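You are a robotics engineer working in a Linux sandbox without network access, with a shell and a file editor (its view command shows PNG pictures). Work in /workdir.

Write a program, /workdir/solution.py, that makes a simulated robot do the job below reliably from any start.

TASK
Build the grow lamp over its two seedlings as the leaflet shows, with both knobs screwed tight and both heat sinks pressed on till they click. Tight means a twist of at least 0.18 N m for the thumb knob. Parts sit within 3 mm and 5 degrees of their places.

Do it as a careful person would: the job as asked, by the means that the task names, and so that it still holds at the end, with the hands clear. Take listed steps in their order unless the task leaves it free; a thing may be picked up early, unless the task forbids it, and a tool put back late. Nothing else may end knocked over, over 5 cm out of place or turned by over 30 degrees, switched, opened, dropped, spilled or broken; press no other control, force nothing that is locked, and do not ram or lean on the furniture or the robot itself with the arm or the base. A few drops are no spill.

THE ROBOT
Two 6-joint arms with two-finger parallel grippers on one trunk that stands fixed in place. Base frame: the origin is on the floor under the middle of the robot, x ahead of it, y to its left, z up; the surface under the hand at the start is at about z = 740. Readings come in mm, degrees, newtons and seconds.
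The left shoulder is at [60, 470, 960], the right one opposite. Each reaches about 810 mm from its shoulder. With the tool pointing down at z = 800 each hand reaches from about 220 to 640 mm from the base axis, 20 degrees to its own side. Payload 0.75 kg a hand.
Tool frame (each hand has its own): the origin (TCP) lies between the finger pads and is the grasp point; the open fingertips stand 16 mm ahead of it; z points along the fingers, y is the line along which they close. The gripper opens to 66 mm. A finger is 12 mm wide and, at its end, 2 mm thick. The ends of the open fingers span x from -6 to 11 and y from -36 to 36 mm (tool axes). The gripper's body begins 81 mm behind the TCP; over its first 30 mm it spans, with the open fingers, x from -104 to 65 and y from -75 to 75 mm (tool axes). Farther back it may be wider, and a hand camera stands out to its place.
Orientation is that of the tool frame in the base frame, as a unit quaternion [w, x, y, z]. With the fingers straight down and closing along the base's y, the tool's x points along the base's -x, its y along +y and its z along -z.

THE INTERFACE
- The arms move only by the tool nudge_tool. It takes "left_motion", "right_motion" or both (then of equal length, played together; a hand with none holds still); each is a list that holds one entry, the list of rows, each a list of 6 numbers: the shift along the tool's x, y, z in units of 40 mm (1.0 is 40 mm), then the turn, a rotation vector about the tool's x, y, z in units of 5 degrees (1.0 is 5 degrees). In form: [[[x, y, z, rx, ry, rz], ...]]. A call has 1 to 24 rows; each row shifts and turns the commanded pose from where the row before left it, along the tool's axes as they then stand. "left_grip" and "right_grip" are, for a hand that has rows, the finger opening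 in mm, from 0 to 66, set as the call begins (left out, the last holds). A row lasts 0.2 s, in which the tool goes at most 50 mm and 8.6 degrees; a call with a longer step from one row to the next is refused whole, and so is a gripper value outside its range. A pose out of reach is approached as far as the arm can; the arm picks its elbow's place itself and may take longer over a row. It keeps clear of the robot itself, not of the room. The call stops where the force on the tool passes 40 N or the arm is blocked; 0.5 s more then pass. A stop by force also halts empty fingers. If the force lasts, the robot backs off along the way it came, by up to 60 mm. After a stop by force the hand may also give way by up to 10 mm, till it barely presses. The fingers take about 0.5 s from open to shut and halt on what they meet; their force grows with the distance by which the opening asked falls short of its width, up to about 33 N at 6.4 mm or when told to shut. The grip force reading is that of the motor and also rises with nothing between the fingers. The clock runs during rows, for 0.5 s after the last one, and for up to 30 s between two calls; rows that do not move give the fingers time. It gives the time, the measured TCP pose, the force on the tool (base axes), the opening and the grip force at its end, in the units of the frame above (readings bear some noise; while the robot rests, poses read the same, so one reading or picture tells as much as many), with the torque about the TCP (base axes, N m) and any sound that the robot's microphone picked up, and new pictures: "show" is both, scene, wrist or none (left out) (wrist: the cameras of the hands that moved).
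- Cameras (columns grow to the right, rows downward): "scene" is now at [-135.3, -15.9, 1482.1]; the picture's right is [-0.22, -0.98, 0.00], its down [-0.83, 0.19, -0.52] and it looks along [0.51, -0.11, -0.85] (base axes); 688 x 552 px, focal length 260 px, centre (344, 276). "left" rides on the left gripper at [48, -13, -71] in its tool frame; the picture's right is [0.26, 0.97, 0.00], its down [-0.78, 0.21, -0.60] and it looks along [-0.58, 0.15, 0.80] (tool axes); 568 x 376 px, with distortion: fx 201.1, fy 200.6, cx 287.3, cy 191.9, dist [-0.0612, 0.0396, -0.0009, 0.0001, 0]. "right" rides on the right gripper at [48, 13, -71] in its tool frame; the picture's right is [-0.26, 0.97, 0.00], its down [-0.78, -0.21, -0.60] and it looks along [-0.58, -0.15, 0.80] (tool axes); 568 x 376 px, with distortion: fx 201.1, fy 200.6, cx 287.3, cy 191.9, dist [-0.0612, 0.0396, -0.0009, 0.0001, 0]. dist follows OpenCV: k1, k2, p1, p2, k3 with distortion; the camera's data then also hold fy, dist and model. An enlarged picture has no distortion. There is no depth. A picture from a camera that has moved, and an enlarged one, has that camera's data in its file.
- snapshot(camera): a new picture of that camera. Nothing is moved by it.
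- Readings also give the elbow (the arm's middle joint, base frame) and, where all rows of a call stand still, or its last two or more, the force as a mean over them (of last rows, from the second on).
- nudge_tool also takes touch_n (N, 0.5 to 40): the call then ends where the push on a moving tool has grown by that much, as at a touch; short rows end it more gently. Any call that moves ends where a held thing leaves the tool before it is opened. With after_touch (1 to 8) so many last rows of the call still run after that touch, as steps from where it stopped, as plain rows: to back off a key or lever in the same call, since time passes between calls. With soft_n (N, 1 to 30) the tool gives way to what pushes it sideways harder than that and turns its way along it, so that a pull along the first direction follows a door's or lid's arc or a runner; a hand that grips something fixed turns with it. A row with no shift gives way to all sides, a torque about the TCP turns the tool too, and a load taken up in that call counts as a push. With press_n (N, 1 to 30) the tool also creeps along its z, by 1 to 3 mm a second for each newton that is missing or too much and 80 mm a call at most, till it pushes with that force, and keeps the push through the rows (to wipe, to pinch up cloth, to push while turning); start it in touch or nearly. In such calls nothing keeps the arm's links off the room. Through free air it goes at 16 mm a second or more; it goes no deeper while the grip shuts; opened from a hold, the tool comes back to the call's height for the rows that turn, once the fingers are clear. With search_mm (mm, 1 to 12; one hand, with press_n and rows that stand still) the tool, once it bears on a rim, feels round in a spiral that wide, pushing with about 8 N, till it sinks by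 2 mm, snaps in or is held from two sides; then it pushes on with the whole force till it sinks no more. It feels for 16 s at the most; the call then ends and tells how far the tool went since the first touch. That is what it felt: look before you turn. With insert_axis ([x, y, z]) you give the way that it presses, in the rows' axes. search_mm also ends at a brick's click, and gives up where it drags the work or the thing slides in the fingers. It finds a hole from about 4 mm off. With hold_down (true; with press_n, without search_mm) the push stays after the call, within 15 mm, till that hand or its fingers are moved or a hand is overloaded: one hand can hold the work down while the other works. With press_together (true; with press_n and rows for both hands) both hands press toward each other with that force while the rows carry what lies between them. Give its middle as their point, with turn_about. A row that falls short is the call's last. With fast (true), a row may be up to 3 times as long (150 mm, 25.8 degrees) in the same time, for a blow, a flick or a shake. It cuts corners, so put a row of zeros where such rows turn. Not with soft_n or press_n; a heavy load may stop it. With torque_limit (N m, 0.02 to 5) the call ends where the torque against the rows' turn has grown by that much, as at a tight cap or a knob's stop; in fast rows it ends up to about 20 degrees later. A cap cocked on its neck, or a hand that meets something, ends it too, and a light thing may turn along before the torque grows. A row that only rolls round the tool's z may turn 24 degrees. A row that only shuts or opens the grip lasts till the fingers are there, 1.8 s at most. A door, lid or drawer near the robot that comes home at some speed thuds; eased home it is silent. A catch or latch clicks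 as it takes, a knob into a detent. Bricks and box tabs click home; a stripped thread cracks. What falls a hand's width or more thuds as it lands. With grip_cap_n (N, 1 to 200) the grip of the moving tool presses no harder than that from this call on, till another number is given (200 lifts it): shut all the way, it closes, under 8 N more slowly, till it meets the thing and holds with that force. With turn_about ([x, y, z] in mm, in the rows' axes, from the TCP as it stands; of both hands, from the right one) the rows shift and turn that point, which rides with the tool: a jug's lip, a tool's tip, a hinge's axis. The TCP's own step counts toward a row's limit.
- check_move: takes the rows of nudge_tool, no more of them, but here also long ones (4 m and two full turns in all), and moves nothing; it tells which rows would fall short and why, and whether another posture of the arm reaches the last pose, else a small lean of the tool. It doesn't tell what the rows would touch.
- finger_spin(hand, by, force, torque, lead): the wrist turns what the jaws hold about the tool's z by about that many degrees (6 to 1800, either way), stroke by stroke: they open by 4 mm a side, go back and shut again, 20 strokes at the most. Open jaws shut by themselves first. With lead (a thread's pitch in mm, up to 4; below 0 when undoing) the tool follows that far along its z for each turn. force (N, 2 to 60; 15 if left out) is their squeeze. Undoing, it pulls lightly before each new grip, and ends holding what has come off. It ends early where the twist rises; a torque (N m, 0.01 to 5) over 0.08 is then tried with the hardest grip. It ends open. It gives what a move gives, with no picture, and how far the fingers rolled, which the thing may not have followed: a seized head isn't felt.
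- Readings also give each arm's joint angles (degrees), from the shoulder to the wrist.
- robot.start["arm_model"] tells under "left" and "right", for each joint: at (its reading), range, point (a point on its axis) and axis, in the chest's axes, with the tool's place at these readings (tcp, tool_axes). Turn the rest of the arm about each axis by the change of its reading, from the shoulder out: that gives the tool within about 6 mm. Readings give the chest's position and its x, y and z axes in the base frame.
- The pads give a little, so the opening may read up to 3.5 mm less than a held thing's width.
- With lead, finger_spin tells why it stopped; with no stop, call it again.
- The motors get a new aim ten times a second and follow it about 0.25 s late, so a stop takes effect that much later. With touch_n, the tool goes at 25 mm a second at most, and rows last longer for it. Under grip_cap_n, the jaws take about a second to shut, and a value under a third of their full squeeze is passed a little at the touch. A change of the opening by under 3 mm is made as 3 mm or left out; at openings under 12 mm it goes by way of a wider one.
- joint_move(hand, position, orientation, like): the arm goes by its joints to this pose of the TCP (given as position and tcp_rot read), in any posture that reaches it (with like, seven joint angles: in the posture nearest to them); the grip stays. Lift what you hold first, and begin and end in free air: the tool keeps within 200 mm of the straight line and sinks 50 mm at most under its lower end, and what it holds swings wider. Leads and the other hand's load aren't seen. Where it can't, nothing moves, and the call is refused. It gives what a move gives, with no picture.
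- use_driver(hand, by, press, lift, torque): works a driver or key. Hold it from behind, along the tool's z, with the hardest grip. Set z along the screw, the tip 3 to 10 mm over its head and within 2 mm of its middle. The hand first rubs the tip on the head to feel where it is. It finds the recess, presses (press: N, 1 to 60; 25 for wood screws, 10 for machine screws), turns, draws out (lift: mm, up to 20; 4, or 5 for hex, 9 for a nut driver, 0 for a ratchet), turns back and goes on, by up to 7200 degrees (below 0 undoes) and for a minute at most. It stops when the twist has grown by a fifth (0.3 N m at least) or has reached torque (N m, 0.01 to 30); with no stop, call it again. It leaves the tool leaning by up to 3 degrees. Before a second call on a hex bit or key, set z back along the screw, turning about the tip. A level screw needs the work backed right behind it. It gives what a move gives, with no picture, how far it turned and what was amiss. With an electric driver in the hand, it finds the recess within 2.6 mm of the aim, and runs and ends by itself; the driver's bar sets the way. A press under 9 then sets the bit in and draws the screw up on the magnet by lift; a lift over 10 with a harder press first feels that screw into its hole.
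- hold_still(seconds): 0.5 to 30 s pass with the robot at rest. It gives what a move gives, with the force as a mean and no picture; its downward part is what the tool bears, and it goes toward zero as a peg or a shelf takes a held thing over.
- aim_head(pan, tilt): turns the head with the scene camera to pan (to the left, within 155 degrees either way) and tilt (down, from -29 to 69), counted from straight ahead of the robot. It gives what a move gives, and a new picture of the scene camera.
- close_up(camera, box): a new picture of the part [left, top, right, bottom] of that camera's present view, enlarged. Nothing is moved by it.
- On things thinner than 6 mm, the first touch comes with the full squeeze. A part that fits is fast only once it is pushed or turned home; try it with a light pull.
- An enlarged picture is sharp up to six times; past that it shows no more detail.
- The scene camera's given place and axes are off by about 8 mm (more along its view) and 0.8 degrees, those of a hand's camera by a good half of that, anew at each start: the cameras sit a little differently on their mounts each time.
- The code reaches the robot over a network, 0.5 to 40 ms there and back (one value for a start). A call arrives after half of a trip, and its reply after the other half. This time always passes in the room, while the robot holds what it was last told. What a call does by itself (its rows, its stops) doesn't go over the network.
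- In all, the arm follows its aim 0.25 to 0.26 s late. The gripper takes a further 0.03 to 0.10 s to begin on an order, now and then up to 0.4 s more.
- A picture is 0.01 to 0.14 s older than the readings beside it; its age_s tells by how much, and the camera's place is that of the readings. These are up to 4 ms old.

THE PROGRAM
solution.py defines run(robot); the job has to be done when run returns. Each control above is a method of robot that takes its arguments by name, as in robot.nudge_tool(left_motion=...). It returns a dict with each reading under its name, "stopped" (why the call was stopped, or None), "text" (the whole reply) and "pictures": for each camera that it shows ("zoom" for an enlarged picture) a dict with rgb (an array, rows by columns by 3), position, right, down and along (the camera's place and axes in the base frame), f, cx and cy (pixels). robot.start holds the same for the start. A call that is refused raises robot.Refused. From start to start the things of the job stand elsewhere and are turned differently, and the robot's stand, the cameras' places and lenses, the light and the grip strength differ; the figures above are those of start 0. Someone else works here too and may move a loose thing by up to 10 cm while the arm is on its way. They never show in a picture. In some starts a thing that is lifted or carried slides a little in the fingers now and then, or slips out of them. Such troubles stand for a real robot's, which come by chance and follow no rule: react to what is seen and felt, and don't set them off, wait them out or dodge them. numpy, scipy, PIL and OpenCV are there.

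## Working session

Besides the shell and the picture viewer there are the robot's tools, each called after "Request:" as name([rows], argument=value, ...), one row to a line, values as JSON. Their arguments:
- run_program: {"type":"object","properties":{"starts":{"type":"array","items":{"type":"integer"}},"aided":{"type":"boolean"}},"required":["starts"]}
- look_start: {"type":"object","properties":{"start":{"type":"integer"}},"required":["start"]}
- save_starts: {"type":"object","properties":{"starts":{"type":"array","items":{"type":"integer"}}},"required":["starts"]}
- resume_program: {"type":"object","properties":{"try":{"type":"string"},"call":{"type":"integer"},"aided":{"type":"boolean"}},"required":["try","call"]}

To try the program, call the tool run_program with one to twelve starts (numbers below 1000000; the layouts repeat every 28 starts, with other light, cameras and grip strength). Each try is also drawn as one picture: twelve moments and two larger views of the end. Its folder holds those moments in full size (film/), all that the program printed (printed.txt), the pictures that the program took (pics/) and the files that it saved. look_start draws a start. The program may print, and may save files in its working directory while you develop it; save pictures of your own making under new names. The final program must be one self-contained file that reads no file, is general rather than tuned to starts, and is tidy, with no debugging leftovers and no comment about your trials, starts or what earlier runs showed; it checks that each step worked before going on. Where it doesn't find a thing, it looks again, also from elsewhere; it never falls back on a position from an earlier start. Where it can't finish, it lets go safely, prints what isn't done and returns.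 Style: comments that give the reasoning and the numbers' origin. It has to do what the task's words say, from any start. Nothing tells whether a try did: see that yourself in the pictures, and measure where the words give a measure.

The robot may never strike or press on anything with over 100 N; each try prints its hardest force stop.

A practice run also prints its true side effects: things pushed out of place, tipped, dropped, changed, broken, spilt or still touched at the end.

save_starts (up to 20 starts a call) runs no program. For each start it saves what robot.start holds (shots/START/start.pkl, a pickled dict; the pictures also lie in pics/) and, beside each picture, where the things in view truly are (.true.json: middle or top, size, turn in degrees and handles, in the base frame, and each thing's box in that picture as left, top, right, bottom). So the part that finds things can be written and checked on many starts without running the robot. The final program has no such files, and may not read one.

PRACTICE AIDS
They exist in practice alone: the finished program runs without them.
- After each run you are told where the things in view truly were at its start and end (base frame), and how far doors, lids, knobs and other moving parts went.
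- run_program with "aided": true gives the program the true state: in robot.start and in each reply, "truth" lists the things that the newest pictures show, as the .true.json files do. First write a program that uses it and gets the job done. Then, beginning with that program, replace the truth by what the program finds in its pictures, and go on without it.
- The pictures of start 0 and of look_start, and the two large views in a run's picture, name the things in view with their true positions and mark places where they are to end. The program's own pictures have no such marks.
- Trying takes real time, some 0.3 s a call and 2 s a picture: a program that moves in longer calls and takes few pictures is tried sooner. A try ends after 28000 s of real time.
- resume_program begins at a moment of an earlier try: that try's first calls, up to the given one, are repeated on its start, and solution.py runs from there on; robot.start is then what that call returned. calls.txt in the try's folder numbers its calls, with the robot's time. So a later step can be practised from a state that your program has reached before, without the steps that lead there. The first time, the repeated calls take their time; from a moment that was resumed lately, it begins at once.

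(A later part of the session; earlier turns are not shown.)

```bash
cd /workdir && cat src/40_rig.py src/45_survey.py
```

```text
# ---------------------------------------------------------------- what stands on the table

CELL, MAP_CORNER, MAP_SIZE = 2.5, np.array([100.0, -800.0]), np.array([360, 640])
CRUISE = TABLE + 95  # long moves stay above any loose part (the pots are 80 high), wherever it may have got to


def cells_of(points):
    return np.clip((points[..., :2] - MAP_CORNER) / CELL + 0.5, 0, MAP_SIZE - 1).astype(np.int32)


def disc(radius):
    return cv2.getStructuringElement(cv2.MORPH_ELLIPSE, (2 * int(round(radius)) + 1,) * 2)


class Ground:
    """A height map of the clutter and the given things, widened by a small margin and by a large one."""

    def __init__(self, clutter, things):
        tops = np.full(MAP_SIZE, TABLE, np.float32)
        hulls = [apply(thing.pose, hull) for thing in things for hull in thing.kind.bulk]
        for hull in sorted(hulls, key=lambda hull: hull[:, 2].max()):
            cv2.fillConvexPoly(tops, cv2.convexHull(cells_of(hull)[:, ::-1].copy()), float(hull[:, 2].max()))
        self.tops = np.maximum(tops, clutter)
        self.near, self.wide = (cv2.dilate(self.tops, disc(margin / CELL)) for margin in (2.5, 15))

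    def headroom(self, points):
        """The least height of the points above the map, with the small margin and with the large one."""
        x, y = cells_of(points).T
        return (points[:, 2] - self.near[x, y]).min(), (points[:, 2] - self.wide[x, y]).min()


# ---------------------------------------------------------------- the robot as a whole

class Rig:
    """Both arms and the cameras, and what is known of the table."""

    def __init__(self, robot):
        self.robot, self.arms, self.things = robot, [], []
        self.arms = [Arm(self, name) for name in ("right", "left")]
        self.clutter = np.full(MAP_SIZE, TABLE, np.float32)
        self.snapped, self.doubts = False, []

    def call(self, name, **arguments):
        reply = getattr(self.robot, name)(**arguments)
        if "left_position" in reply:
            self.snapped |= bool(re.search("snap|click", str(reply.get("heard"))))
            for arm in self.arms:
                arm.read(reply)
                if arm.load:
                    arm.load.pose = arm.tool @ arm.hold
        return reply

    def all(self, kind):
        return [thing for thing in self.things if thing.kind is kind]

    def loose(self, *kinds):
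        return [thing for thing in self.things if thing.kind in kinds and not thing.fitted]

    def ground(self, *without, coming=()):
        without += tuple(arm.load for arm in self.arms)
        return Ground(self.clutter, [thing for thing in self.things if thing not in without] + list(coming))

    # ------------------------------------------------------------ moving

    def body(self, arm, q, gap, load=True):
        """Points on the hand, its load and the forearm at these joint angles."""
        joints, _, tool = arm.chain(q + arm.zero)
        forearm = np.linspace(joints[3], joints[2], 14)[:, None] + grid((-36, 36), (-36, 36), (-42, -42), pitch=18)
        points = [apply(tool, gripper_points(gap)), forearm.reshape(-1, 3)]
        if load and arm.load:
            points.append(apply(tool @ arm.hold, arm.load.kind.shape.hull[::3]))
        return np.vstack(points)

    def route(self, arm, goal):
        """Joint angles along a way to the goal: up, across as low as is safe, and down."""
        ground, ends = self.ground(), (arm.tool, goal)

        def aloft(m, height):
            m = raised(m, max(0, height - m[2, 3]))
            x, y, z = m[:3, 3] - HAND * m[:3, 2] - arm.shoulder
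            excess = max(0, 1 - np.sqrt(STRETCH ** 2 - z ** 2) / np.hypot(x, y))
            return shifted(m, (-excess * x, -excess * y, 0))

        def headroom(path):
            return np.min([(*ground.headroom(points), points[:, 2].min())
                           for points in (self.body(arm, q, max(arm.gap, arm.opening)) for q in path)], axis=0)

        floor = CRUISE if norm((goal - ends[0])[:2, 3]) > 70 else TABLE
        allowed = min(0, *(headroom([arm.angles(m)])[0] for m in ends)) - 1
        lowest = min(m[2, 3] for m in ends)
        # A way round by the front of the table is taken only if it saves much height.
        for _, height, detour in sorted((height + 90 * detour, height, detour) for detour in (0, 1)
                                        for height in np.arange(lowest, 1160, 15)):
            up, down = ([arm.angles(aloft(m, z)) for z in np.linspace(m[2, 3], height, 9)] for m in ends)
            marks = [up[-1], down[-1]]
            if detour:
                middle = arm.true_pose(np.mean(marks, axis=0))
                marks.insert(1, arm.angles(aloft(shifted(middle, (250 - middle[0, 3], 0, 0)), height)))
            across = [q for a, b in zip(marks, marks[1:])
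                      for q in np.linspace(a, b, int(np.abs((b - a) * (1, 1, 1, .4, .4, .25)).max() / 1.5) + 2)]
            if all(wide > 12 and low > floor for _, wide, low in (headroom([q]) for q in across)) and \
                    headroom(up + down)[0] > allowed and all(arm.slack(arm.true_pose(q)) > -2 for q in marks):
                return up + across + down[::-1]
        raise Trouble(f"the {arm.name} arm finds no free way")

    def travel(self, arm, goal):
        for other in self.arms:
            if other is not arm:
                self.park(other)
        stop = arm.follow(self.route(arm, goal), 35)
        if stop:
            raise Trouble(f"the {arm.name} arm was stopped on its way: {stop}")

    def park(self, arm):
        """Out of the other arm's way and out of the head camera's sight of the parts."""
        spot = tool_pose((250, -arm.sign * 480, 1030))
        if norm(arm.tool[:3, 3] - spot[:3, 3]) > 30:
            arm.follow(self.route(arm, spot), 40)

    # ------------------------------------------------------------ looking with a hand's camera

    def view(self, arm, points, margin=6.0):
        """An enlarged picture of these points and margin mm round them, with the fingers masked."""
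        lens = arm.lens
        size = np.array(lens["rgb"].shape[1::-1])
        seen = apply(inv(arm.tool @ arm.mount), points)
        depth = np.maximum(seen[:, 2:], 20)
        low, high = (np.clip((lens["cx"], lens["cy"]) + lens["f"] * (seen[:, :2] + sign * margin) / depth, 0, size)
                     for sign in (-1, 1))
        low, high = low.min(0), high.max(0)
        half = size / 2 * max(1 / 6, *((high - low) / size))
        middle = np.clip((low + high) / 2, half, size - half)
        picture = self.call("close_up", camera=arm.name, box=[*map(float, middle - half), *map(float, middle + half)])
        picture = picture["pictures"]["zoom"]
        # The joints creep a little after a move, so their angles are taken from the picture's own data.
        q = arm.solve(camera_pose(picture) @ inv(arm.nominal_mount))
        view = self.masked(View(picture, arm.true_pose(q) @ arm.mount), arm, arm.true_pose(q))
        view.q = q
        return view

    def masked(self, view, arm, tool):
        view.tool = tool
        for side in (-1, 1):
            sections = apply(tool, finger_sections(arm.gap, side))
            for pair in zip(sections, sections[1:]):
                view.block(np.vstack(pair))
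        return view

    def others(self, thing):
        """The things that may stand in the way of a look at this one."""
        return [(other.kind.shape, other.pose) for other in self.things
                if other is not thing and norm((other.at - thing.at)[:2]) < 260]

    # ------------------------------------------------------------ calibration

    def vantages(self, arm, target, count, distances):
        """Poses that see the target well, in postures as unlike each other as the room allows."""
        ground, found = self.ground(), []
        towards = np.degrees(np.arctan2(*(target - arm.shoulder)[1::-1]))
        for heading, lean, roll, distance in itertools.product(range(-80, 81, 20), (-10, 5, 20, 35), (-45, 0, 45),
                                                               distances):
            m = tool_pose(target, towards + heading, lean) @ pose(by=(0, 0, roll)) @ pose((-10, 0, -distance))
            if arm.slack(m) > 3 and ground.headroom(self.body(arm, arm.angles(m), 66))[1] > 55:
                found.append(arm.angles(m))
        if not found:
            return []
        found = np.array(found)
        scaled = found / (found.std(0) + 1)
        chosen = [norm(scaled - scaled.mean(0), axis=1).argmin()]
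        while len(chosen) < count:
            chosen.append(norm(scaled[:, None] - scaled[chosen], axis=2).min(1).argmax())
        order = chosen[:1] + sorted(chosen[1:], key=lambda i: found[i, 5])
        return [arm.true_pose(found[i]) for i in order]

    def calibrate(self, base):
        """Find the joints' zero errors and the cameras' true mounts from several looks at the base."""
        sights, first = {}, base.pose
        # Expected errors: the joints, the cameras (from the task's text), and the base as the head saw it.
        spread = np.array(([1, 1, 1, 2, 2, 2] + [3, 3, 3, .35, .35, .35]) * 2 + [20, 20, 2])
        x = np.zeros(27)

        def misfit(trial):
            for arm, own in zip(self.arms, trial[:24].reshape(2, 12)):
                arm.zero, arm.mount = own[:6], pose(own[6:9], own[9:]) @ arm.nominal_mount
            base.pose = first @ upright((*trial[24:26], 0), trial[26])
            misses = [trial / spread]
            for (arm, view), (_, seen, whiten) in sights.items():
                drift = inv(arm.true_pose(view.q) @ arm.mount @ seen) @ base.pose
                misses.append(whiten @ np.r_[drift[:3, 3], turn_of(drift[:3, :3])])
            return np.concatenate(misses)

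        def measure(arm, view, doubt):
            view.camera = arm.true_pose(view.q) @ arm.mount
            _, m = view.search(BASE.shape, base.pose, np.array((1, 1, .4, 0, 0, .2)) * doubt, self.others(base))
            m, share, cover = fit([view], BASE.shape, m, (20, 20, 20, 4, 4, 4), (7, 5, 3, 2, 1.3, 1)[2 * (doubt < 5):],
                                  self.others(base))
            if share > max(0.55, sights.get((arm, view), [0])[0] - 0.02):
                # The arm model itself is good to about 0.4 mm and 0.15 degrees.
                whiten = inv(np.linalg.cholesky(cover + np.diag([.16] * 3 + [.02] * 3)))
                sights[arm, view] = share, inv(view.camera) @ m, whiten
                x[:] = least_squares(misfit, x, x_scale=spread, loss="soft_l1", f_scale=2, max_nfev=12).x
                misfit(x)

        for arm in self.arms:
            views = []
            for m in self.vantages(arm, base.at + 15 * UP, 7, (150, 210)):
                self.travel(arm, m)
                doubt = (45, 15, 8)[min(sum(seer is arm for seer, _ in sights), 2)]
                views.append(self.view(arm, apply(base.pose, BASE.shape.hull), doubt))
                measure(arm, views[-1], doubt)
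            # The first views were matched from a poor guess and may have caught on wrong edges.
            for view in views + views:
                measure(arm, view, 3)
            if sum(seer is arm for seer, _ in sights) < 4:
                raise Trouble(f"the {arm.name} hand's camera can't make out the base")


# ---------------------------------------------------------------- finding the parts

STOCK = {BASE: 1, SAUCER: 1, BAR: 1, HOLDER: 1, POST: 2, POT: 2, SINK: 2, MODULE: 2, SHADE: 2, KNOB: 2}
# Colours against the table's own, which cancels the light and the camera's cast: the logarithms of
# brightness, of red over green and of blue over green, then the scatter of each (measured in close-ups).
TONES = {WHITE: (.28, -.07, .12, .2, .04, .05), GREEN: (-.75, -.58, -.28, .35, .2, .12),
         CLAY: (-.75, .43, -.15, .35, .11, .11), WOOD: (-.65, .24, -.27, .35, .08, .11),
         BLACK: (-1.35, -.07, .14, .4, .1, .12), PINK: (-.15, .49, .33, .35, .13, .22),
         BLUE: (-1.05, -.52, .66, .45, .2, .22)}
MAP_POINTS = np.dstack([*(MAP_CORNER[:, None, None] + CELL * np.indices(MAP_SIZE)), np.full(MAP_SIZE, TABLE)])


class Outlook:
    """A wide view of the table, sorted by colour."""

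    def __init__(self, view):
        self.view = view
        logs = np.log(cv2.GaussianBlur(view.rgb.astype(np.float32), (0, 0), 1) + 8)
        # Most of the work area is bare, so its median is the table's colour.
        uv = view.pixels(grid((300, 700), (-400, 400), (TABLE, TABLE), pitch=6))
        x, y = uv[view.open_at(uv)].astype(int).T
        logs -= np.median(logs[y, x], axis=0)
        self.tone = np.dstack([logs.mean(2), logs[..., 0] - logs[..., 1], logs[..., 2] - logs[..., 1]])
        # Shadows darken the table but hardly tint it.
        self.bare = (norm(self.tone[..., 1:], axis=2) < 0.07) & (self.tone[..., 0] > -0.7)
        lit = self.flat(self.bare & (self.tone[..., 0] > -0.4), 0) > 0.5
        lit = cv2.morphologyEx(lit.astype(np.uint8), cv2.MORPH_OPEN, disc(6))
        self.table = cv2.fillConvexPoly(0 * lit, cv2.convexHull(cv2.findNonZero(lit)), 1) > 0 if lit.any() else lit > 0

    def likeness(self, hue):
        tone = np.array(TONES[hue], np.float32)
        return np.exp(-0.25 * (((self.tone - tone[:3]) / tone[3:]) ** 2).sum(2) ** 2 / 3)

    def flat(self, picture, height):
        """The picture laid out on the map's cells, as if all that it shows were this high over the table."""
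        uv = self.view.pixels(MAP_POINTS + height * UP).astype(np.float32)
        return cv2.remap(picture.astype(np.float32), uv, None, cv2.INTER_LINEAR)

    def cover(self, things, margin=0.0):
        """Which pixels these things take up, with margin mm round them."""
        mask = np.zeros(self.bare.shape, np.uint8)
        for thing in things:
            for hull in thing.kind.bulk:
                corners = cv2.convexHull(np.clip(self.view.pixels(apply(thing.pose, hull)), -2e4, 2e4).astype(np.int32))
                cv2.fillConvexPoly(mask, corners, 1)
                cv2.polylines(mask, [corners], True, 1, int(2 * margin * self.view.scale(thing.at)) + 1)
        return mask > 0

    def shows_gone(self, thing):
        """Whether there is bare table where the thing should be. The steel posts mirror the table."""
        if thing.kind is POST or not self.view.open_at(self.view.pixels(thing.at[None]))[0]:
            return False
        return self.bare[self.cover([thing])].mean() > 0.6

    def guesses(self, kind, likeness):
        """The poses at which the kind's footprint is best filled by its colour, with little of that round it."""
        flat = self.flat(likeness, 0.4 * kind.shape.high[2])
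        half, scores = int(kind.radius / CELL) + 10, []
        yaws = range(0, 180, 10) if kind.radius > 40 else [0]
        for yaw in yaws:
            corners = np.round(apply(upright((0, 0, 0), yaw), kind.shape.hull)[:, 1::-1] / CELL + half)
            stamp = cv2.fillConvexPoly(np.zeros((2 * half + 1,) * 2, np.float32), cv2.convexHull(corners.astype(np.int32)), 1)
            ring = cv2.dilate(stamp, disc(9)) - cv2.dilate(stamp, disc(4))
            scores.append(cv2.filter2D(flat, -1, stamp / stamp.sum() - 0.7 * ring / ring.sum()))
        score, best = np.max(scores, axis=0) * self.table, np.argmax(scores, axis=0)
        least = max(0.06, 0.3 * score.max())
        for _ in range(6):
            cell = np.unravel_index(score.argmax(), score.shape)
            if score[cell] > least:
                yield upright(MAP_POINTS[cell], yaws[best[cell]])
            score[norm(MAP_POINTS - MAP_POINTS[cell], axis=2) < 10 + 0.7 * kind.radius] = 0

    def find(self, kind, known):
        """The best match for a further part of this kind that stands on the table, or None."""
        view, others = self.view, [(thing.kind.shape, thing.pose) for thing in known]
        if kind is POST:
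            slots = [holder.pose @ pose((0, y, 10)) for holder in known if holder.kind is HOLDER for y in (-33, 33)]
            found = [locate([view], kind.shape, m, (5, 5, 0, 0, 0, 0), (3, 3, .1, .1, .1, 1), others)
                     for m in slots if all(norm(thing.at - m[:3, 3]) > 20 for thing in known)]
            return next((Thing(kind, m) for m, share, _ in found if share > 0.55), None)
        free = ~self.cover(known, 3) & (view.blocked == 0)
        likeness, best = self.likeness(kind.shape.solids[0].hue) * free, (0.0, None)
        for m in self.guesses(kind, likeness):
            spin = 10 if kind.radius > 40 else kind.symmetry / 2 * kind.keyed
            reach = 10 + 0.15 * kind.height
            m, share, _ = locate([view], kind.shape, m, (reach, reach, 0, 0, 0, spin),
                                 (5, 5, .1, .1, .1, 5 if spin else .01), others)
            inside = self.cover([Thing(kind, m)]) & free
            fill = likeness[inside].sum() / (inside.sum() + 20)
            if share > SEEN + 0.1 and fill > kind.fill and share + fill > best[0]:
                best = share + fill, Thing(kind, m)
            if best[0] > 0.7 + kind.fill and share > 0.7:
                break
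        return best[1]

    def clutter(self, known):
        """Heights of all else on the table: as tall as it can be, going by its outline in this one view."""
        odd = cv2.morphologyEx((~self.bare & ~self.cover(known, 6)).astype(np.uint8), cv2.MORPH_OPEN, disc(4))
        odd = cv2.morphologyEx(odd, cv2.MORPH_CLOSE, disc(4))
        taken, tops = self.table.copy(), np.full(MAP_SIZE, TABLE, np.float32)
        for height in range(0, 220, 10):
            taken &= self.flat(odd, height) > 0.5
            tops += 10 * taken
        return cv2.morphologyEx(tops, cv2.MORPH_CLOSE, disc(5))


class Surveyor(Rig):
    """Keeps track of where the parts stand."""

    head_error = np.eye(4)

    def overview(self):
        """The head camera's view of the work area, pieced together from six pictures enlarged four times."""
        for arm in self.arms:
            self.park(arm)
        wide = self.call("aim_head", pan=0, tilt=48)["pictures"]["scene"]
        h, w = (length / 4 for length in wide["rgb"].shape[:2])
        tiles = [[self.call("close_up", camera="scene", box=[w * x, h * y, w * (x + 1), h * (y + 1)])["pictures"]["zoom"]
                  for x in (0.5, 1.5, 2.5)] for y in (1, 2)]
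        whole = dict(tiles[0][0], rgb=np.vstack([np.hstack([tile["rgb"] for tile in row]) for row in tiles]))
        return Outlook(View(whole, self.head_error @ camera_pose(whole)))

    def missing(self):
        return [kind for kind, count in STOCK.items() if len(self.all(kind)) < count]

    def take_stock(self, outlook):
        """Drop the loose things that have left their spots, and look for those that are missing."""
        held = [arm.load for arm in self.arms]
        self.things = [thing for thing in self.things if thing.fitted or thing in held or not outlook.shows_gone(thing)]
        for kind in self.missing():
            while kind in self.missing() and (thing := outlook.find(kind, self.things)):
                self.things.append(thing)

    def survey(self, near=None):
        """Find all the parts: with the head's camera, then with the hands' from above, beginning near that point."""
        head = self.overview()
        self.take_stock(head)
        x, y, _ = self.base.at
        near = (x + 150, y + 280, TABLE) if near is None else near  # the posts hide what stands behind them
        targets = grid((x - 110, x + 130), (y - 270, y + 270), (TABLE, TABLE), pitch=270)
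        for target in sorted(targets, key=lambda target: norm(target - near)):
            for arm in sorted(self.arms, key=lambda arm: norm(arm.shoulder - target)):
                for m in self.vantages(arm, target, 1, (260, 320)) if self.missing() else ():
                    self.travel(arm, m)
                    self.take_stock(Outlook(self.view(arm, target + grid((-150, 150), (-170, 170), (0, 0), pitch=170))))
        return head

    def forget(self, thing):
        """Drop a part that is not where it was. A post may have been moved together with its holder."""
        mates = self.loose(POST, HOLDER) if thing.kind is POST else []
        self.things = [other for other in self.things
                       if other is not thing and not (other in mates and norm(other.at - thing.at) < 80)]

    def move_lamp(self, before, after):
        """One built-in part was found to have moved, so all the others have moved with it."""
        for thing in self.things:
            if thing.fitted:
                thing.pose = standing(after) @ inv(standing(before)) @ thing.pose

    def find_lamp(self):
        m, share, _ = locate([self.overview().view], BASE.shape, self.base.pose, (110, 110, 0, 0, 0, 30),
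                             (5, 5, .1, .1, .1, 5))
        if share > SEEN and span_of(self.base.pose, m) > 8:
            self.move_lamp(self.base.pose, m)

    def prepare(self):
        """Find the base, calibrate the hands' cameras and the head's on it, then find all the rest."""
        for _ in range(3):
            head, self.things = self.overview(), []
            self.take_stock(head)
            if self.all(BASE):
                break
        else:
            raise Trouble("the base is not seen")
        self.base, self.clutter = self.all(BASE)[0], head.clutter(self.things)
        self.base.fitted = True
        # The base's size in the picture also tells how far off the camera is along its view.
        seen = fit([head.view], BASE.shape, self.base.pose, (30, 30, 30, .3, .3, 3), (4, 3, 2, 2))[0]
        self.calibrate(self.base)
        self.head_error = self.base.pose @ inv(standing(seen))
        for thing in self.things:
            thing.pose = thing.pose if thing is self.base else self.replotted(head.view, thing)
        head = self.survey()
        self.table, self.clutter = head.table, head.clutter(self.things)

    def replotted(self, view, thing):
        """The pose of a thing that the head saw before its camera's error was known."""
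        eye, m = apply(self.head_error, view.camera[:3, 3]), self.head_error @ thing.pose
        return shifted(m, (m[:3, 3] - eye) * (thing.at[2] - m[2, 3]) / (m[2, 3] - eye[2]))
```

```bash
cd /workdir && cat src/50_plan.py src/55_handling.py
```

```text
# ---------------------------------------------------------------- planning grips

LEANS = range(0, 50, 5)  # beyond 45 degrees the hand's camera meets the table
SMALL = (POST, POT, KNOB, SHADE, MODULE, SINK)


class Place:
    """Where a part goes: a point in the frame of the thing that carries it (none: a spot on the table).

    depth is how far the part travels from first meeting its carrier till it is seated, and over how much
    higher it must be to come in sideways. It is turned like its carrier, or like the thing given as guide.
    """

    def __init__(self, carrier, at, depth=0.0, over=0.0, yaw=0.0, guide=None):
        self.carrier, self.at, self.depth, self.yaw = carrier, np.array(at, float), depth, yaw
        self.clear, self.guide, self.marks = depth + over, guide or carrier, [carrier] if carrier else []

    @property
    def pose(self):
        if not self.carrier:
            return upright(self.at, self.yaw)
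        return upright(apply(self.carrier.pose, self.at), yaw_of(self.guide.pose))

    def focus(self, mark):
        """The point of that mark that matters for this place."""
        return raised(self.pose, self.depth)[:3, 3]


class Studs(Place):
    """The bar's place, given by the tips of the two studs."""

    def __init__(self, posts):
        super().__init__(posts[0], (0, 0, 0), POST_TOP - SHOULDER)
        self.marks = posts

    @property
    def pose(self):
        a, b = (self.focus(post) for post in self.marks)
        way = (a - b) / norm(a - b)
        # The camera looks along the bar, and its error along its sight grows with the square of the distance.
        middle = np.average([a - STUD * way, b + STUD * way], 0, [post.seen_from ** -4 for post in self.marks])
        return upright(middle - self.depth * UP, np.degrees(np.arctan2(way[1], way[0])))

    def focus(self, mark):
        return apply(mark.pose, (0, 0, POST_TOP))


def cheapest(options):
    """The option with the least first entry, or one that costs infinitely much."""
    return min(options, key=lambda option: option[0], default=(np.inf,))


def in_way(points, thing, margin=9.0):
    """Whether any of the points comes within that margin of a small part."""
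    near = norm(points[:, :2] - thing.at[:2], axis=1) < thing.kind.radius + margin
    return (points[near, 2] < thing.at[2] + thing.kind.height + 3).any()


class Planner(Surveyor):
    """Chooses arm and grip for each move of a part. Costs are in rough units of risk."""

    def strain(self, arm, tool, gap, ground, rise):
        """The cost of having the hand at this pose and rising from it; infinite if that can't be done."""
        slack = arm.slack(tool)
        if slack < 0 or arm.slack(raised(tool, rise)) < 0:
            return np.inf
        q = arm.angles(tool)
        near, wide = ground.headroom(self.body(arm, q, gap, load=False))
        return 2 * (wide < 0) + max(0, 1 - slack / 12) + abs(q[5]) / 120 + abs(q[3]) / 40 if near > 0 else np.inf

    def grips(self, arm, kind, m, ground, rise=0, headings=None):
        """The cost of each grip (heading, lean, offset) that is possible on a part at m."""
        costs = {grip: grip[1] / 15 + grip[2] / 25
                 + self.strain(arm, standing(m) @ kind.grip(*grip), kind.opening, ground, max(rise, kind.hover))
                 for grip in itertools.product(headings or kind.headings, LEANS, kind.offsets)}
        return {grip: cost for grip, cost in costs.items() if cost < np.inf}

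    def best_grip(self, kind, m, ground):
        """The best grip of either arm on a part at m: cost, arm, grip."""
        return cheapest((cost, arm, grip) for arm in self.arms for grip, cost in self.grips(arm, kind, m, ground).items())

    def strokes(self, arm, m, costs):
        """For a knob at m: how far each of these grips can be turned clockwise, in whole lobes."""
        spans = {}
        for heading, lean, offset in costs:
            roll, span = arm.angles(standing(m) @ KNOB.grip(heading, lean))[5], 0
            while span < 270 and ((heading - span - 15) % 360, lean, offset) in costs:
                roll, before = arm.angles(standing(m) @ KNOB.grip(heading - span - 15, lean))[5], roll
                if abs(roll - before) > 90:
                    break
                span += 15
            spans[heading, lean, offset] = span // 45 * 45
        return spans

    def endings(self, arm, thing, place):
        """The cost of each grip with which the thing can be put in that place."""
        costs = self.grips(arm, thing.kind, place.pose, self.ground(thing), place.clear + 20)
        if thing.kind is KNOB:
            spans = self.strokes(arm, place.pose, costs)
            costs = {grip: 0.2 * costs[grip] + grip[1] / 4 + 500 / spans[grip] for grip in costs if spans[grip]}
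        return costs

    @staticmethod
    def pair(kind, first, second):
        """The cheapest two grips that are the same on the part, up to its symmetry: cost, first, second."""
        best = {}
        for grip in sorted(second, key=second.get, reverse=True):
            best[grip[0] % kind.symmetry if kind.keyed else 0, *grip[1:]] = grip
        pairs = [(grip, best.get((grip[0] % kind.symmetry if kind.keyed else 0, *grip[1:]))) for grip in first]
        return min([(first[a] + second[b], a, b) for a, b in pairs if b], default=(np.inf, None, None))

    def lamp(self):
        """Stand-ins for the tall parts of the finished lamp: the two posts, then what they carry."""
        top = PLATE + SHOULDER
        parts = [(POST, -STUD, PLATE), (POST, STUD, PLATE), (BAR, 0, top)]
        parts += [(kind, side * x, top + z) for side in (-1, 1) for kind, x, z in ((KNOB, STUD, 14), (SINK, HOLE, 25))]
        return [Thing(kind, self.base.pose @ pose((x, 0, z))) for kind, x, z in parts]

    def spots(self, thing, taboo=np.zeros((0, 3))):
        """Bare spots for a part to wait on, clear of the taboo points; the middle, which both arms reach, first."""
        bare = self.table & (self.ground(thing).tops < TABLE + 1)
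        bare[tuple(cells_of(taboo[taboo[:, 2] < TABLE + thing.kind.height + 15]).T)] = False
        points = grid((220, 560), (-380, 380), pitch=20)
        room = CELL * ndimage.distance_transform_edt(bare)[tuple(cells_of(points).T)] - thing.kind.radius
        found = []
        for i in np.argsort(np.abs(points[:, 1]) + points[:, 0] - 4 * np.minimum(room, 35)):
            if room[i] > 15 and all(norm(points[i] - other) > 45 for other in found):
                found.append(points[i])
        return [(*point, TABLE) for point in found[:10]]

    def layovers(self, thing, starts, spots):
        """The ways to set the thing down on these spots: cost, arm, grip, spot, grip there; and the grips there."""
        kind, ground = thing.kind, self.ground(thing)
        for spot in spots:
            there = {arm: self.grips(arm, kind, pose(spot), ground, headings=range(0, 360, 15)) for arm in self.arms}
            for yaw in range(0, kind.symmetry if kind.keyed else 1, 15):
                turned = {arm: {((heading - yaw) % 360, *rest): cost for (heading, *rest), cost in there[arm].items()
                                if (heading - yaw) % 360 in kind.headings} for arm in self.arms}
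                for arm in starts:
                    cost, a, b = self.pair(kind, starts[arm], turned[arm])
                    yield (cost, arm, a, Place(None, spot, yaw=yaw), b), turned

    def plan(self, thing, place):
        """The cheapest next move of the thing towards its place: cost, arm, grip, where to, grip there."""
        kind, ground = thing.kind, self.ground(thing)
        starts = {arm: self.grips(arm, kind, thing.pose, ground) for arm in self.arms}
        ends = {arm: self.endings(arm, thing, place) for arm in self.arms}
        moves = [(cost, arm, a, place, b) for arm in self.arms for cost, a, b in [self.pair(kind, starts[arm], ends[arm])]]
        # Setting a part down on the way costs time and is one more chance for a slip.
        least = 6 + sum(min([np.inf] + [c for costs in side.values() for c in costs.values()]) for side in (starts, ends))
        if kind in SMALL and cheapest(moves)[0] > least + 2:
            for (cost, *move), there in self.layovers(thing, starts, self.spots(thing)):
                moves.append((cost + 6 + min(self.pair(kind, there[arm], ends[arm])[0] for arm in self.arms), *move))
        return cheapest(moves)

    def plan_aside(self, thing, starts, taboo=np.zeros((0, 3))):
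        """The cheapest move of the thing to a spot from which it can be taken even when the lamp stands."""
        spots, later = self.spots(thing, taboo), self.ground(thing, coming=self.lamp())
        ease = {spot: self.best_grip(thing.kind, pose(spot), later)[0] for spot in spots}
        return cheapest((cost + ease[tuple(spot.at)], arm, a, spot, b)
                        for (cost, arm, a, spot, b), _ in self.layovers(thing, starts, spots))

    def drags(self, bar, ground):
        """Ways to pull the bar along with shut fingers in a big hole: cost, arm, tool poses, end pose, swept points."""
        rim = BAR.shape.solids[0].hull[::4]
        for arm, side in itertools.product(self.arms, (-1, 1)):
            hole = (side * HOLE, 0, 0)
            over = pose(apply(bar.pose, hole) + 2.5 * UP)
            hooks = sorted(((lean / 15 + self.strain(arm, over @ BAR.grip(heading, lean), 0, ground, BAR.hover), heading, lean)
                            for heading in range(0, 360, 15) for lean in LEANS))[:3]
            for (cost, heading, lean), way in itertools.product(hooks, np.radians(range(0, 360, 20))):
                step = 10 * np.array([np.cos(way), np.sin(way), 0])
                # The fingers cross the hole's play, about one step, before they bear on its wall.
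                m, tools, swept = bar.pose, [shifted(over @ BAR.grip(heading, lean), i * step) for i in (0, 1)], []
                while cost < np.inf and len(tools) < 16 and step @ (arm.shoulder - m[:3, 3]) > 0:
                    # A rod that rubs on the table turns as if it had a radius of gyration of a third of its length.
                    spin = np.cross(m[:3, :3] @ hole, step)[2] / (HOLE ** 2 + 88 ** 2)
                    m = shifted(swivel(apply(m, hole), np.degrees(spin)) @ m, step)
                    tools = tools + [shifted(tools[-1], step)]
                    if ground.headroom(apply(m, rim) + 2 * UP)[0] < 0 or self.strain(arm, tools[-1], 0, ground, BAR.hover) > 9:
                        break
                    swept = swept + [apply(m, rim), self.body(arm, arm.angles(tools[-1]), 0)]
                    if len(tools) % 2:
                        yield cost + len(tools) / 10, arm, tools, m, np.vstack(swept)

    def plan_room(self, thing, coming=(), gone=()):
        """How to get at a thing that no grip reaches: cost, parts to set aside, points to keep clear, drag.

        coming will stand there by the time that it is taken, and gone will be gone.
        """
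        kind, movable = thing.kind, [other for other in self.loose(*SMALL) if other is not thing]
        then, options = self.ground(thing, *movable, coming=coming), []
        drags = self.drags(thing, self.ground(thing, *movable)) if kind is BAR and thing.at[2] < TABLE + 10 else ()
        for effort, puller, tools, m, swept in [(0, None, None, thing.pose, np.zeros((0, 3))), *drags]:
            crossed = {other for other in movable if in_way(swept, other)}
            for arm in [puller] if puller else self.arms:
                for grip, cost in self.grips(arm, kind, m, then).items():
                    body = self.body(arm, arm.angles(standing(m) @ kind.grip(*grip)), kind.opening)
                    aside = crossed | {other for other in movable if other not in gone and in_way(body, other)}
                    if aside or puller:
                        options.append((effort + cost + 3 * len(aside), aside, np.vstack([swept, body]),
                                        puller and (puller, tools)))
        return cheapest(options)


# ---------------------------------------------------------------- picking and placing

class Handler(Planner):
    """Picks parts up and puts them in their places, looking before and after each contact."""

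    def sight(self, arm, thing, sink=3.0, tilt=0.7):
        """Measure a part with the hand's camera; tells whether it stands about where it was thought to."""
        kind = thing.kind
        reach, spin = (8, 8) if thing.measured else (14, 12 if kind.radius > 40 else 90)
        spin = min(spin, kind.symmetry / 2)
        view = self.view(arm, apply(thing.pose, kind.shape.hull), reach + 3)
        m, share, _ = locate([view], kind.shape, thing.pose, (reach, reach, sink, 0, 0, spin),
                             (5, 5, sink / 2, tilt, tilt, 5 if spin else 0.01), self.others(thing))
        if share > SEEN:
            thing.pose, thing.measured = m, True
        return share > SEEN

    def sight_load(self, arm):
        """Measure how the load lies in the fingers; it may have slid or swung between the pads."""
        thing, kind = arm.load, arm.load.kind
        view = self.view(arm, apply(thing.pose, kind.shape.hull), 5)
        m = view.tool @ arm.hold
        pads = inv(m) @ upright(apply(view.tool, (0, 0, 9)), yaw_of(view.tool))
        spin = 12 if kind in (KNOB, SINK) else 0  # these two may turn as the fingers shut
        # The fingers' gap shows that it is there, so a poorer match will do against a background of its colour.
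        best = 0.7 * SEEN
        for extent in ((3, 2.5, 2, 0, 3, spin), (5, 1.5, 8, 0, 3, spin), (4, 1.5, 4, 0, 14, spin)):
            found, share, _ = locate([view], kind.shape, m, extent, (3, 2, 3, 1, 5, 3 if kind.symmetry else .01),
                                     frame=pads)
            if share > best:
                arm.hold, best = inv(view.tool) @ found, share + 0.05
            if best > 0.7:
                break
        thing.pose = arm.tool @ arm.hold

    def sight_mark(self, arm, place, mark, kind):
        """Measure the place with the camera that measures the part, so that their errors cancel."""
        hull, focus, found = apply(mark.pose, mark.kind.shape.hull), place.focus(mark), []
        frame = inv(mark.pose) @ upright(focus, yaw_of(mark.pose))
        for reach, spin in ((4, 2 * (mark.kind is BAR)), (12, 5 * mark.kind.keyed)):
            view = self.view(arm, hull[norm(hull - focus, axis=1) < kind.surround], reach + 1)
            found.append(locate([view], mark.kind.shape, mark.pose, (reach, reach, 2, 0, 0, spin),
                                (3, 3, 1.5, .4, .4, 1 + spin if mark.kind.symmetry else .01), self.others(mark), frame))
            if found[-1][1] > SEEN + 0.1:
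                break
        m, share, _ = max(found, key=lambda match: match[1])
        if share > SEEN:
            if norm((m - mark.pose)[:2, 3]) > 6:
                self.move_lamp(mark.pose, m)
            mark.pose, mark.seen_from = m, norm(view.camera[:3, 3] - focus)
        return share > SEEN

    def approach(self, arm, thing, tool):
        """Go over the thing and measure it. One that is not there is searched for, and False is given."""
        self.travel(arm, raised(tool, thing.kind.hover))
        if self.sight(arm, thing):
            return True
        self.forget(thing)
        self.survey(thing.at)
        return False

    def reach_down(self, arm, kind, tool):
        """From over a part down to its grip."""
        arm.glide(raised(tool, kind.hover - 6), side=1.2, spin=1.5)
        arm.line(raised(tool, 4), 10)
        if arm.tool[2, 3] > tool[2, 3] + 10:
            raise Trouble(f"the fingers met something over the {kind.name}")
        arm.line(tool)
        if arm.tool[2, 3] > tool[2, 3] + 1:
            arm.line(tool)  # now with the sag that was just learnt

    def shut(self, arm, kind, force):
        gap = arm.grip(0, force, 4)
        if not kind.width - 4.5 < gap < kind.width + 2:
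            raise Trouble(f"the fingers shut to {gap} mm on the {kind.name}")

    def pick(self, arm, thing, grip):
        """Take the thing with that grip. Gives False, with nothing touched, if it stands otherwise than planned."""
        kind, planned, guessed = thing.kind, thing.pose, not thing.measured
        arm.opening = kind.opening
        if not self.approach(arm, thing, standing(planned) @ kind.grip(*grip)):
            return False
        turned = wrap(yaw_of(thing.pose) - yaw_of(planned))
        if kind.keyed and abs(turned) > 6:
            return False
        tool = standing(thing.pose) @ kind.grip(grip[0] - turned * (not kind.keyed), *grip[1:])
        # The head's camera places things only to some millimetres, which is too coarse for a narrow squeeze.
        for other in self.loose(*SMALL):
            if not other.measured and in_way(apply(tool, gripper_points(kind.opening)), other, 15):
                guessed |= self.sight(arm, other)
        if guessed and self.strain(arm, tool, kind.opening, self.ground(thing), kind.hover) == np.inf:
            return False
        self.reach_down(arm, kind, tool)
        self.shut(arm, kind, kind.force)
        # The fingers centre the part between them.
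        arm.load, arm.hold, arm.source = thing, inv(arm.tool) @ thing.pose, (thing.pose, grip)
        arm.hold[1, 3] -= apply(arm.hold, inv(thing.pose)[:3] @ np.append(tool[:3, 3], 1))[1]
        arm.line(raised(arm.tool, 30), 10, 0)
        return True

    def let_go(self, arm, kind):
        """Ease off, open, and rise clear of the part."""
        arm.relax()
        arm.load = None
        arm.grip(kind.opening, rows=2)
        arm.line(raised(arm.tool, kind.hover), 12)

    def peek(self, arm, place, mark, tool):
        """A pose near the place from which the camera best sees that mark past the load."""
        ground, thing, best = self.ground(), arm.load, (-np.inf, raised(tool, place.clear + 15))
        level, focus = upright(tool[:3, 3], yaw_of(tool)), place.focus(mark)
        far = apply(inv(level), focus)[0] * (thing.kind is BAR)
        for ahead, aside, above in itertools.product(np.arange(min(far, 0) - 25, max(far, 0) + 26, 25),
                                                     (-50, -25, 0, 25, 50), (15, 35)):
            m = shifted(tool, level[:3, :3] @ (ahead, aside, place.clear + above))
            if arm.slack(m) < 0 or ground.headroom(self.body(arm, arm.angles(m), arm.gap))[0] < 8:
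                continue
            view = self.masked(View(arm.lens, m @ arm.mount), arm, m)
            edges = view.outline(mark.kind.shape, mark.pose, [(thing.kind.shape, m @ arm.hold)])[0]
            seen = edges.weight[norm(apply(mark.pose, edges.at) - focus, axis=1) < thing.kind.surround].sum()
            score = np.log(1 + seen * view.scale(focus)) - norm([ahead, aside, above]) / 250
            best = max(best, (score, m), key=lambda option: option[0])
        return best[1]

    def put(self, arm, place, grip):
        """Bring the load into its place, with that grip's heading; it is still held afterwards."""
        kind = arm.load.kind
        # The load's turn at its place follows from how it lies in the fingers.
        turned = wrap(grip[0] + 180 - yaw_of(arm.tool) + yaw_of(arm.load.pose))
        turned = np.round(turned / kind.symmetry) * kind.symmetry if kind.keyed and place.carrier else turned

        def seated():
            return place.pose @ upright((0, 0, 0), turned) @ inv(arm.hold)

        if not place.carrier:
            self.travel(arm, raised(seated(), 15))
            self.sight_load(arm)
            arm.line(raised(seated(), 6))
            arm.line(raised(seated(), -2), 3, 0)
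            if arm.load.at[2] > place.at[2] + 5:
                raise Trouble("something stands on the spot that seemed bare")
            return
        for attempt in range(5):
            for mark in sorted(place.marks, key=lambda mark: -norm(place.focus(mark) - seated()[:3, 3])):
                self.travel(arm, self.peek(arm, place, mark, seated()))
                self.sight_load(arm)
                if not self.sight_mark(arm, place, mark, kind):
                    self.find_lamp()
                    break
            else:
                if self.feel_in(arm, place, seated, attempt):
                    return
        raise Trouble(f"the {kind.name} does not go in")

    def feel_in(self, arm, place, seated, attempt):
        """Try the spot that was measured, then a spiral round it; tells whether the load went in."""
        kind, enough = arm.load.kind, min(place.depth / 2, 4)
        # A knob slides on by only 3 mm, too little to tell by sight; so its height on top of the stud is felt first.
        for i, radius in enumerate([3.5] * (kind.thread > 0) + [0, 1.0, 1.3, 1.6, 1.9, 2.2]):
            angle, tool = 2.4 * (7 * attempt + i), seated()  # the golden angle spreads the tries evenly
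            twist = 0.5 * radius * kind.per_mm * np.sin(1.7 * angle) * (kind not in SMALL)
            height = self.tap(arm, place, shifted(swivel(tool[:3, 3], twist) @ tool, about_z(np.degrees(angle))[:, 0] * radius))
            if radius > 3:
                enough = height - 1.9
            elif height < enough:
                return True
            arm.line(raised(arm.tool, place.depth + 12 - height), 8, 0)
            self.sight_load(arm)
        return False

    def tap(self, arm, place, tool):
        """Lower the load till it is seated or held up; gives how high over its seat it then is."""
        kind, lowest = arm.load.kind, arm.load.kind.thread - 3
        above = max(place.clear + 12, (arm.true_pose(arm.plan) - tool)[2, 3] - 10)
        if norm((arm.tool - tool)[:2, 3]) > 8:
            arm.line(raised(tool, above))
            arm.line(raised(tool, place.depth + 14))
        arm.glide(raised(tool, place.depth + 4), arm.hold[:3, 3], 0.6, 0.5 * kind.per_mm)
        height = place.depth
        while True:
            # Aimed 6 mm deeper than it is, the arm presses with about 10 N.
            before, level = height, max(height - 6, lowest)
            arm.line(raised(tool, level), 3, 0)
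            height = arm.load.at[2] - (tool @ arm.hold)[2, 3]
            if level == lowest or height > before - 1.5:
                return height

    def sits(self, arm, thing, place):
        """Whether the part that was just let go is seen seated in its place."""
        if not self.sight(arm, thing, sink=6, tilt=3):
            self.forget(thing)
            raise Trouble(f"the {thing.kind.name} is not seen where it was put")
        # A part that looks amiss gets a second chance, with its place measured from this very pose.
        for again in (False, True):
            for mark in place.marks * again:
                self.sight_mark(arm, place, mark, thing.kind)
            miss = inv(place.pose) @ thing.pose
            if norm(miss[:2, 3]) < 4 and miss[2, 3] < 3 and tilt_of(miss) < 3.5:
                return True
        return False
```

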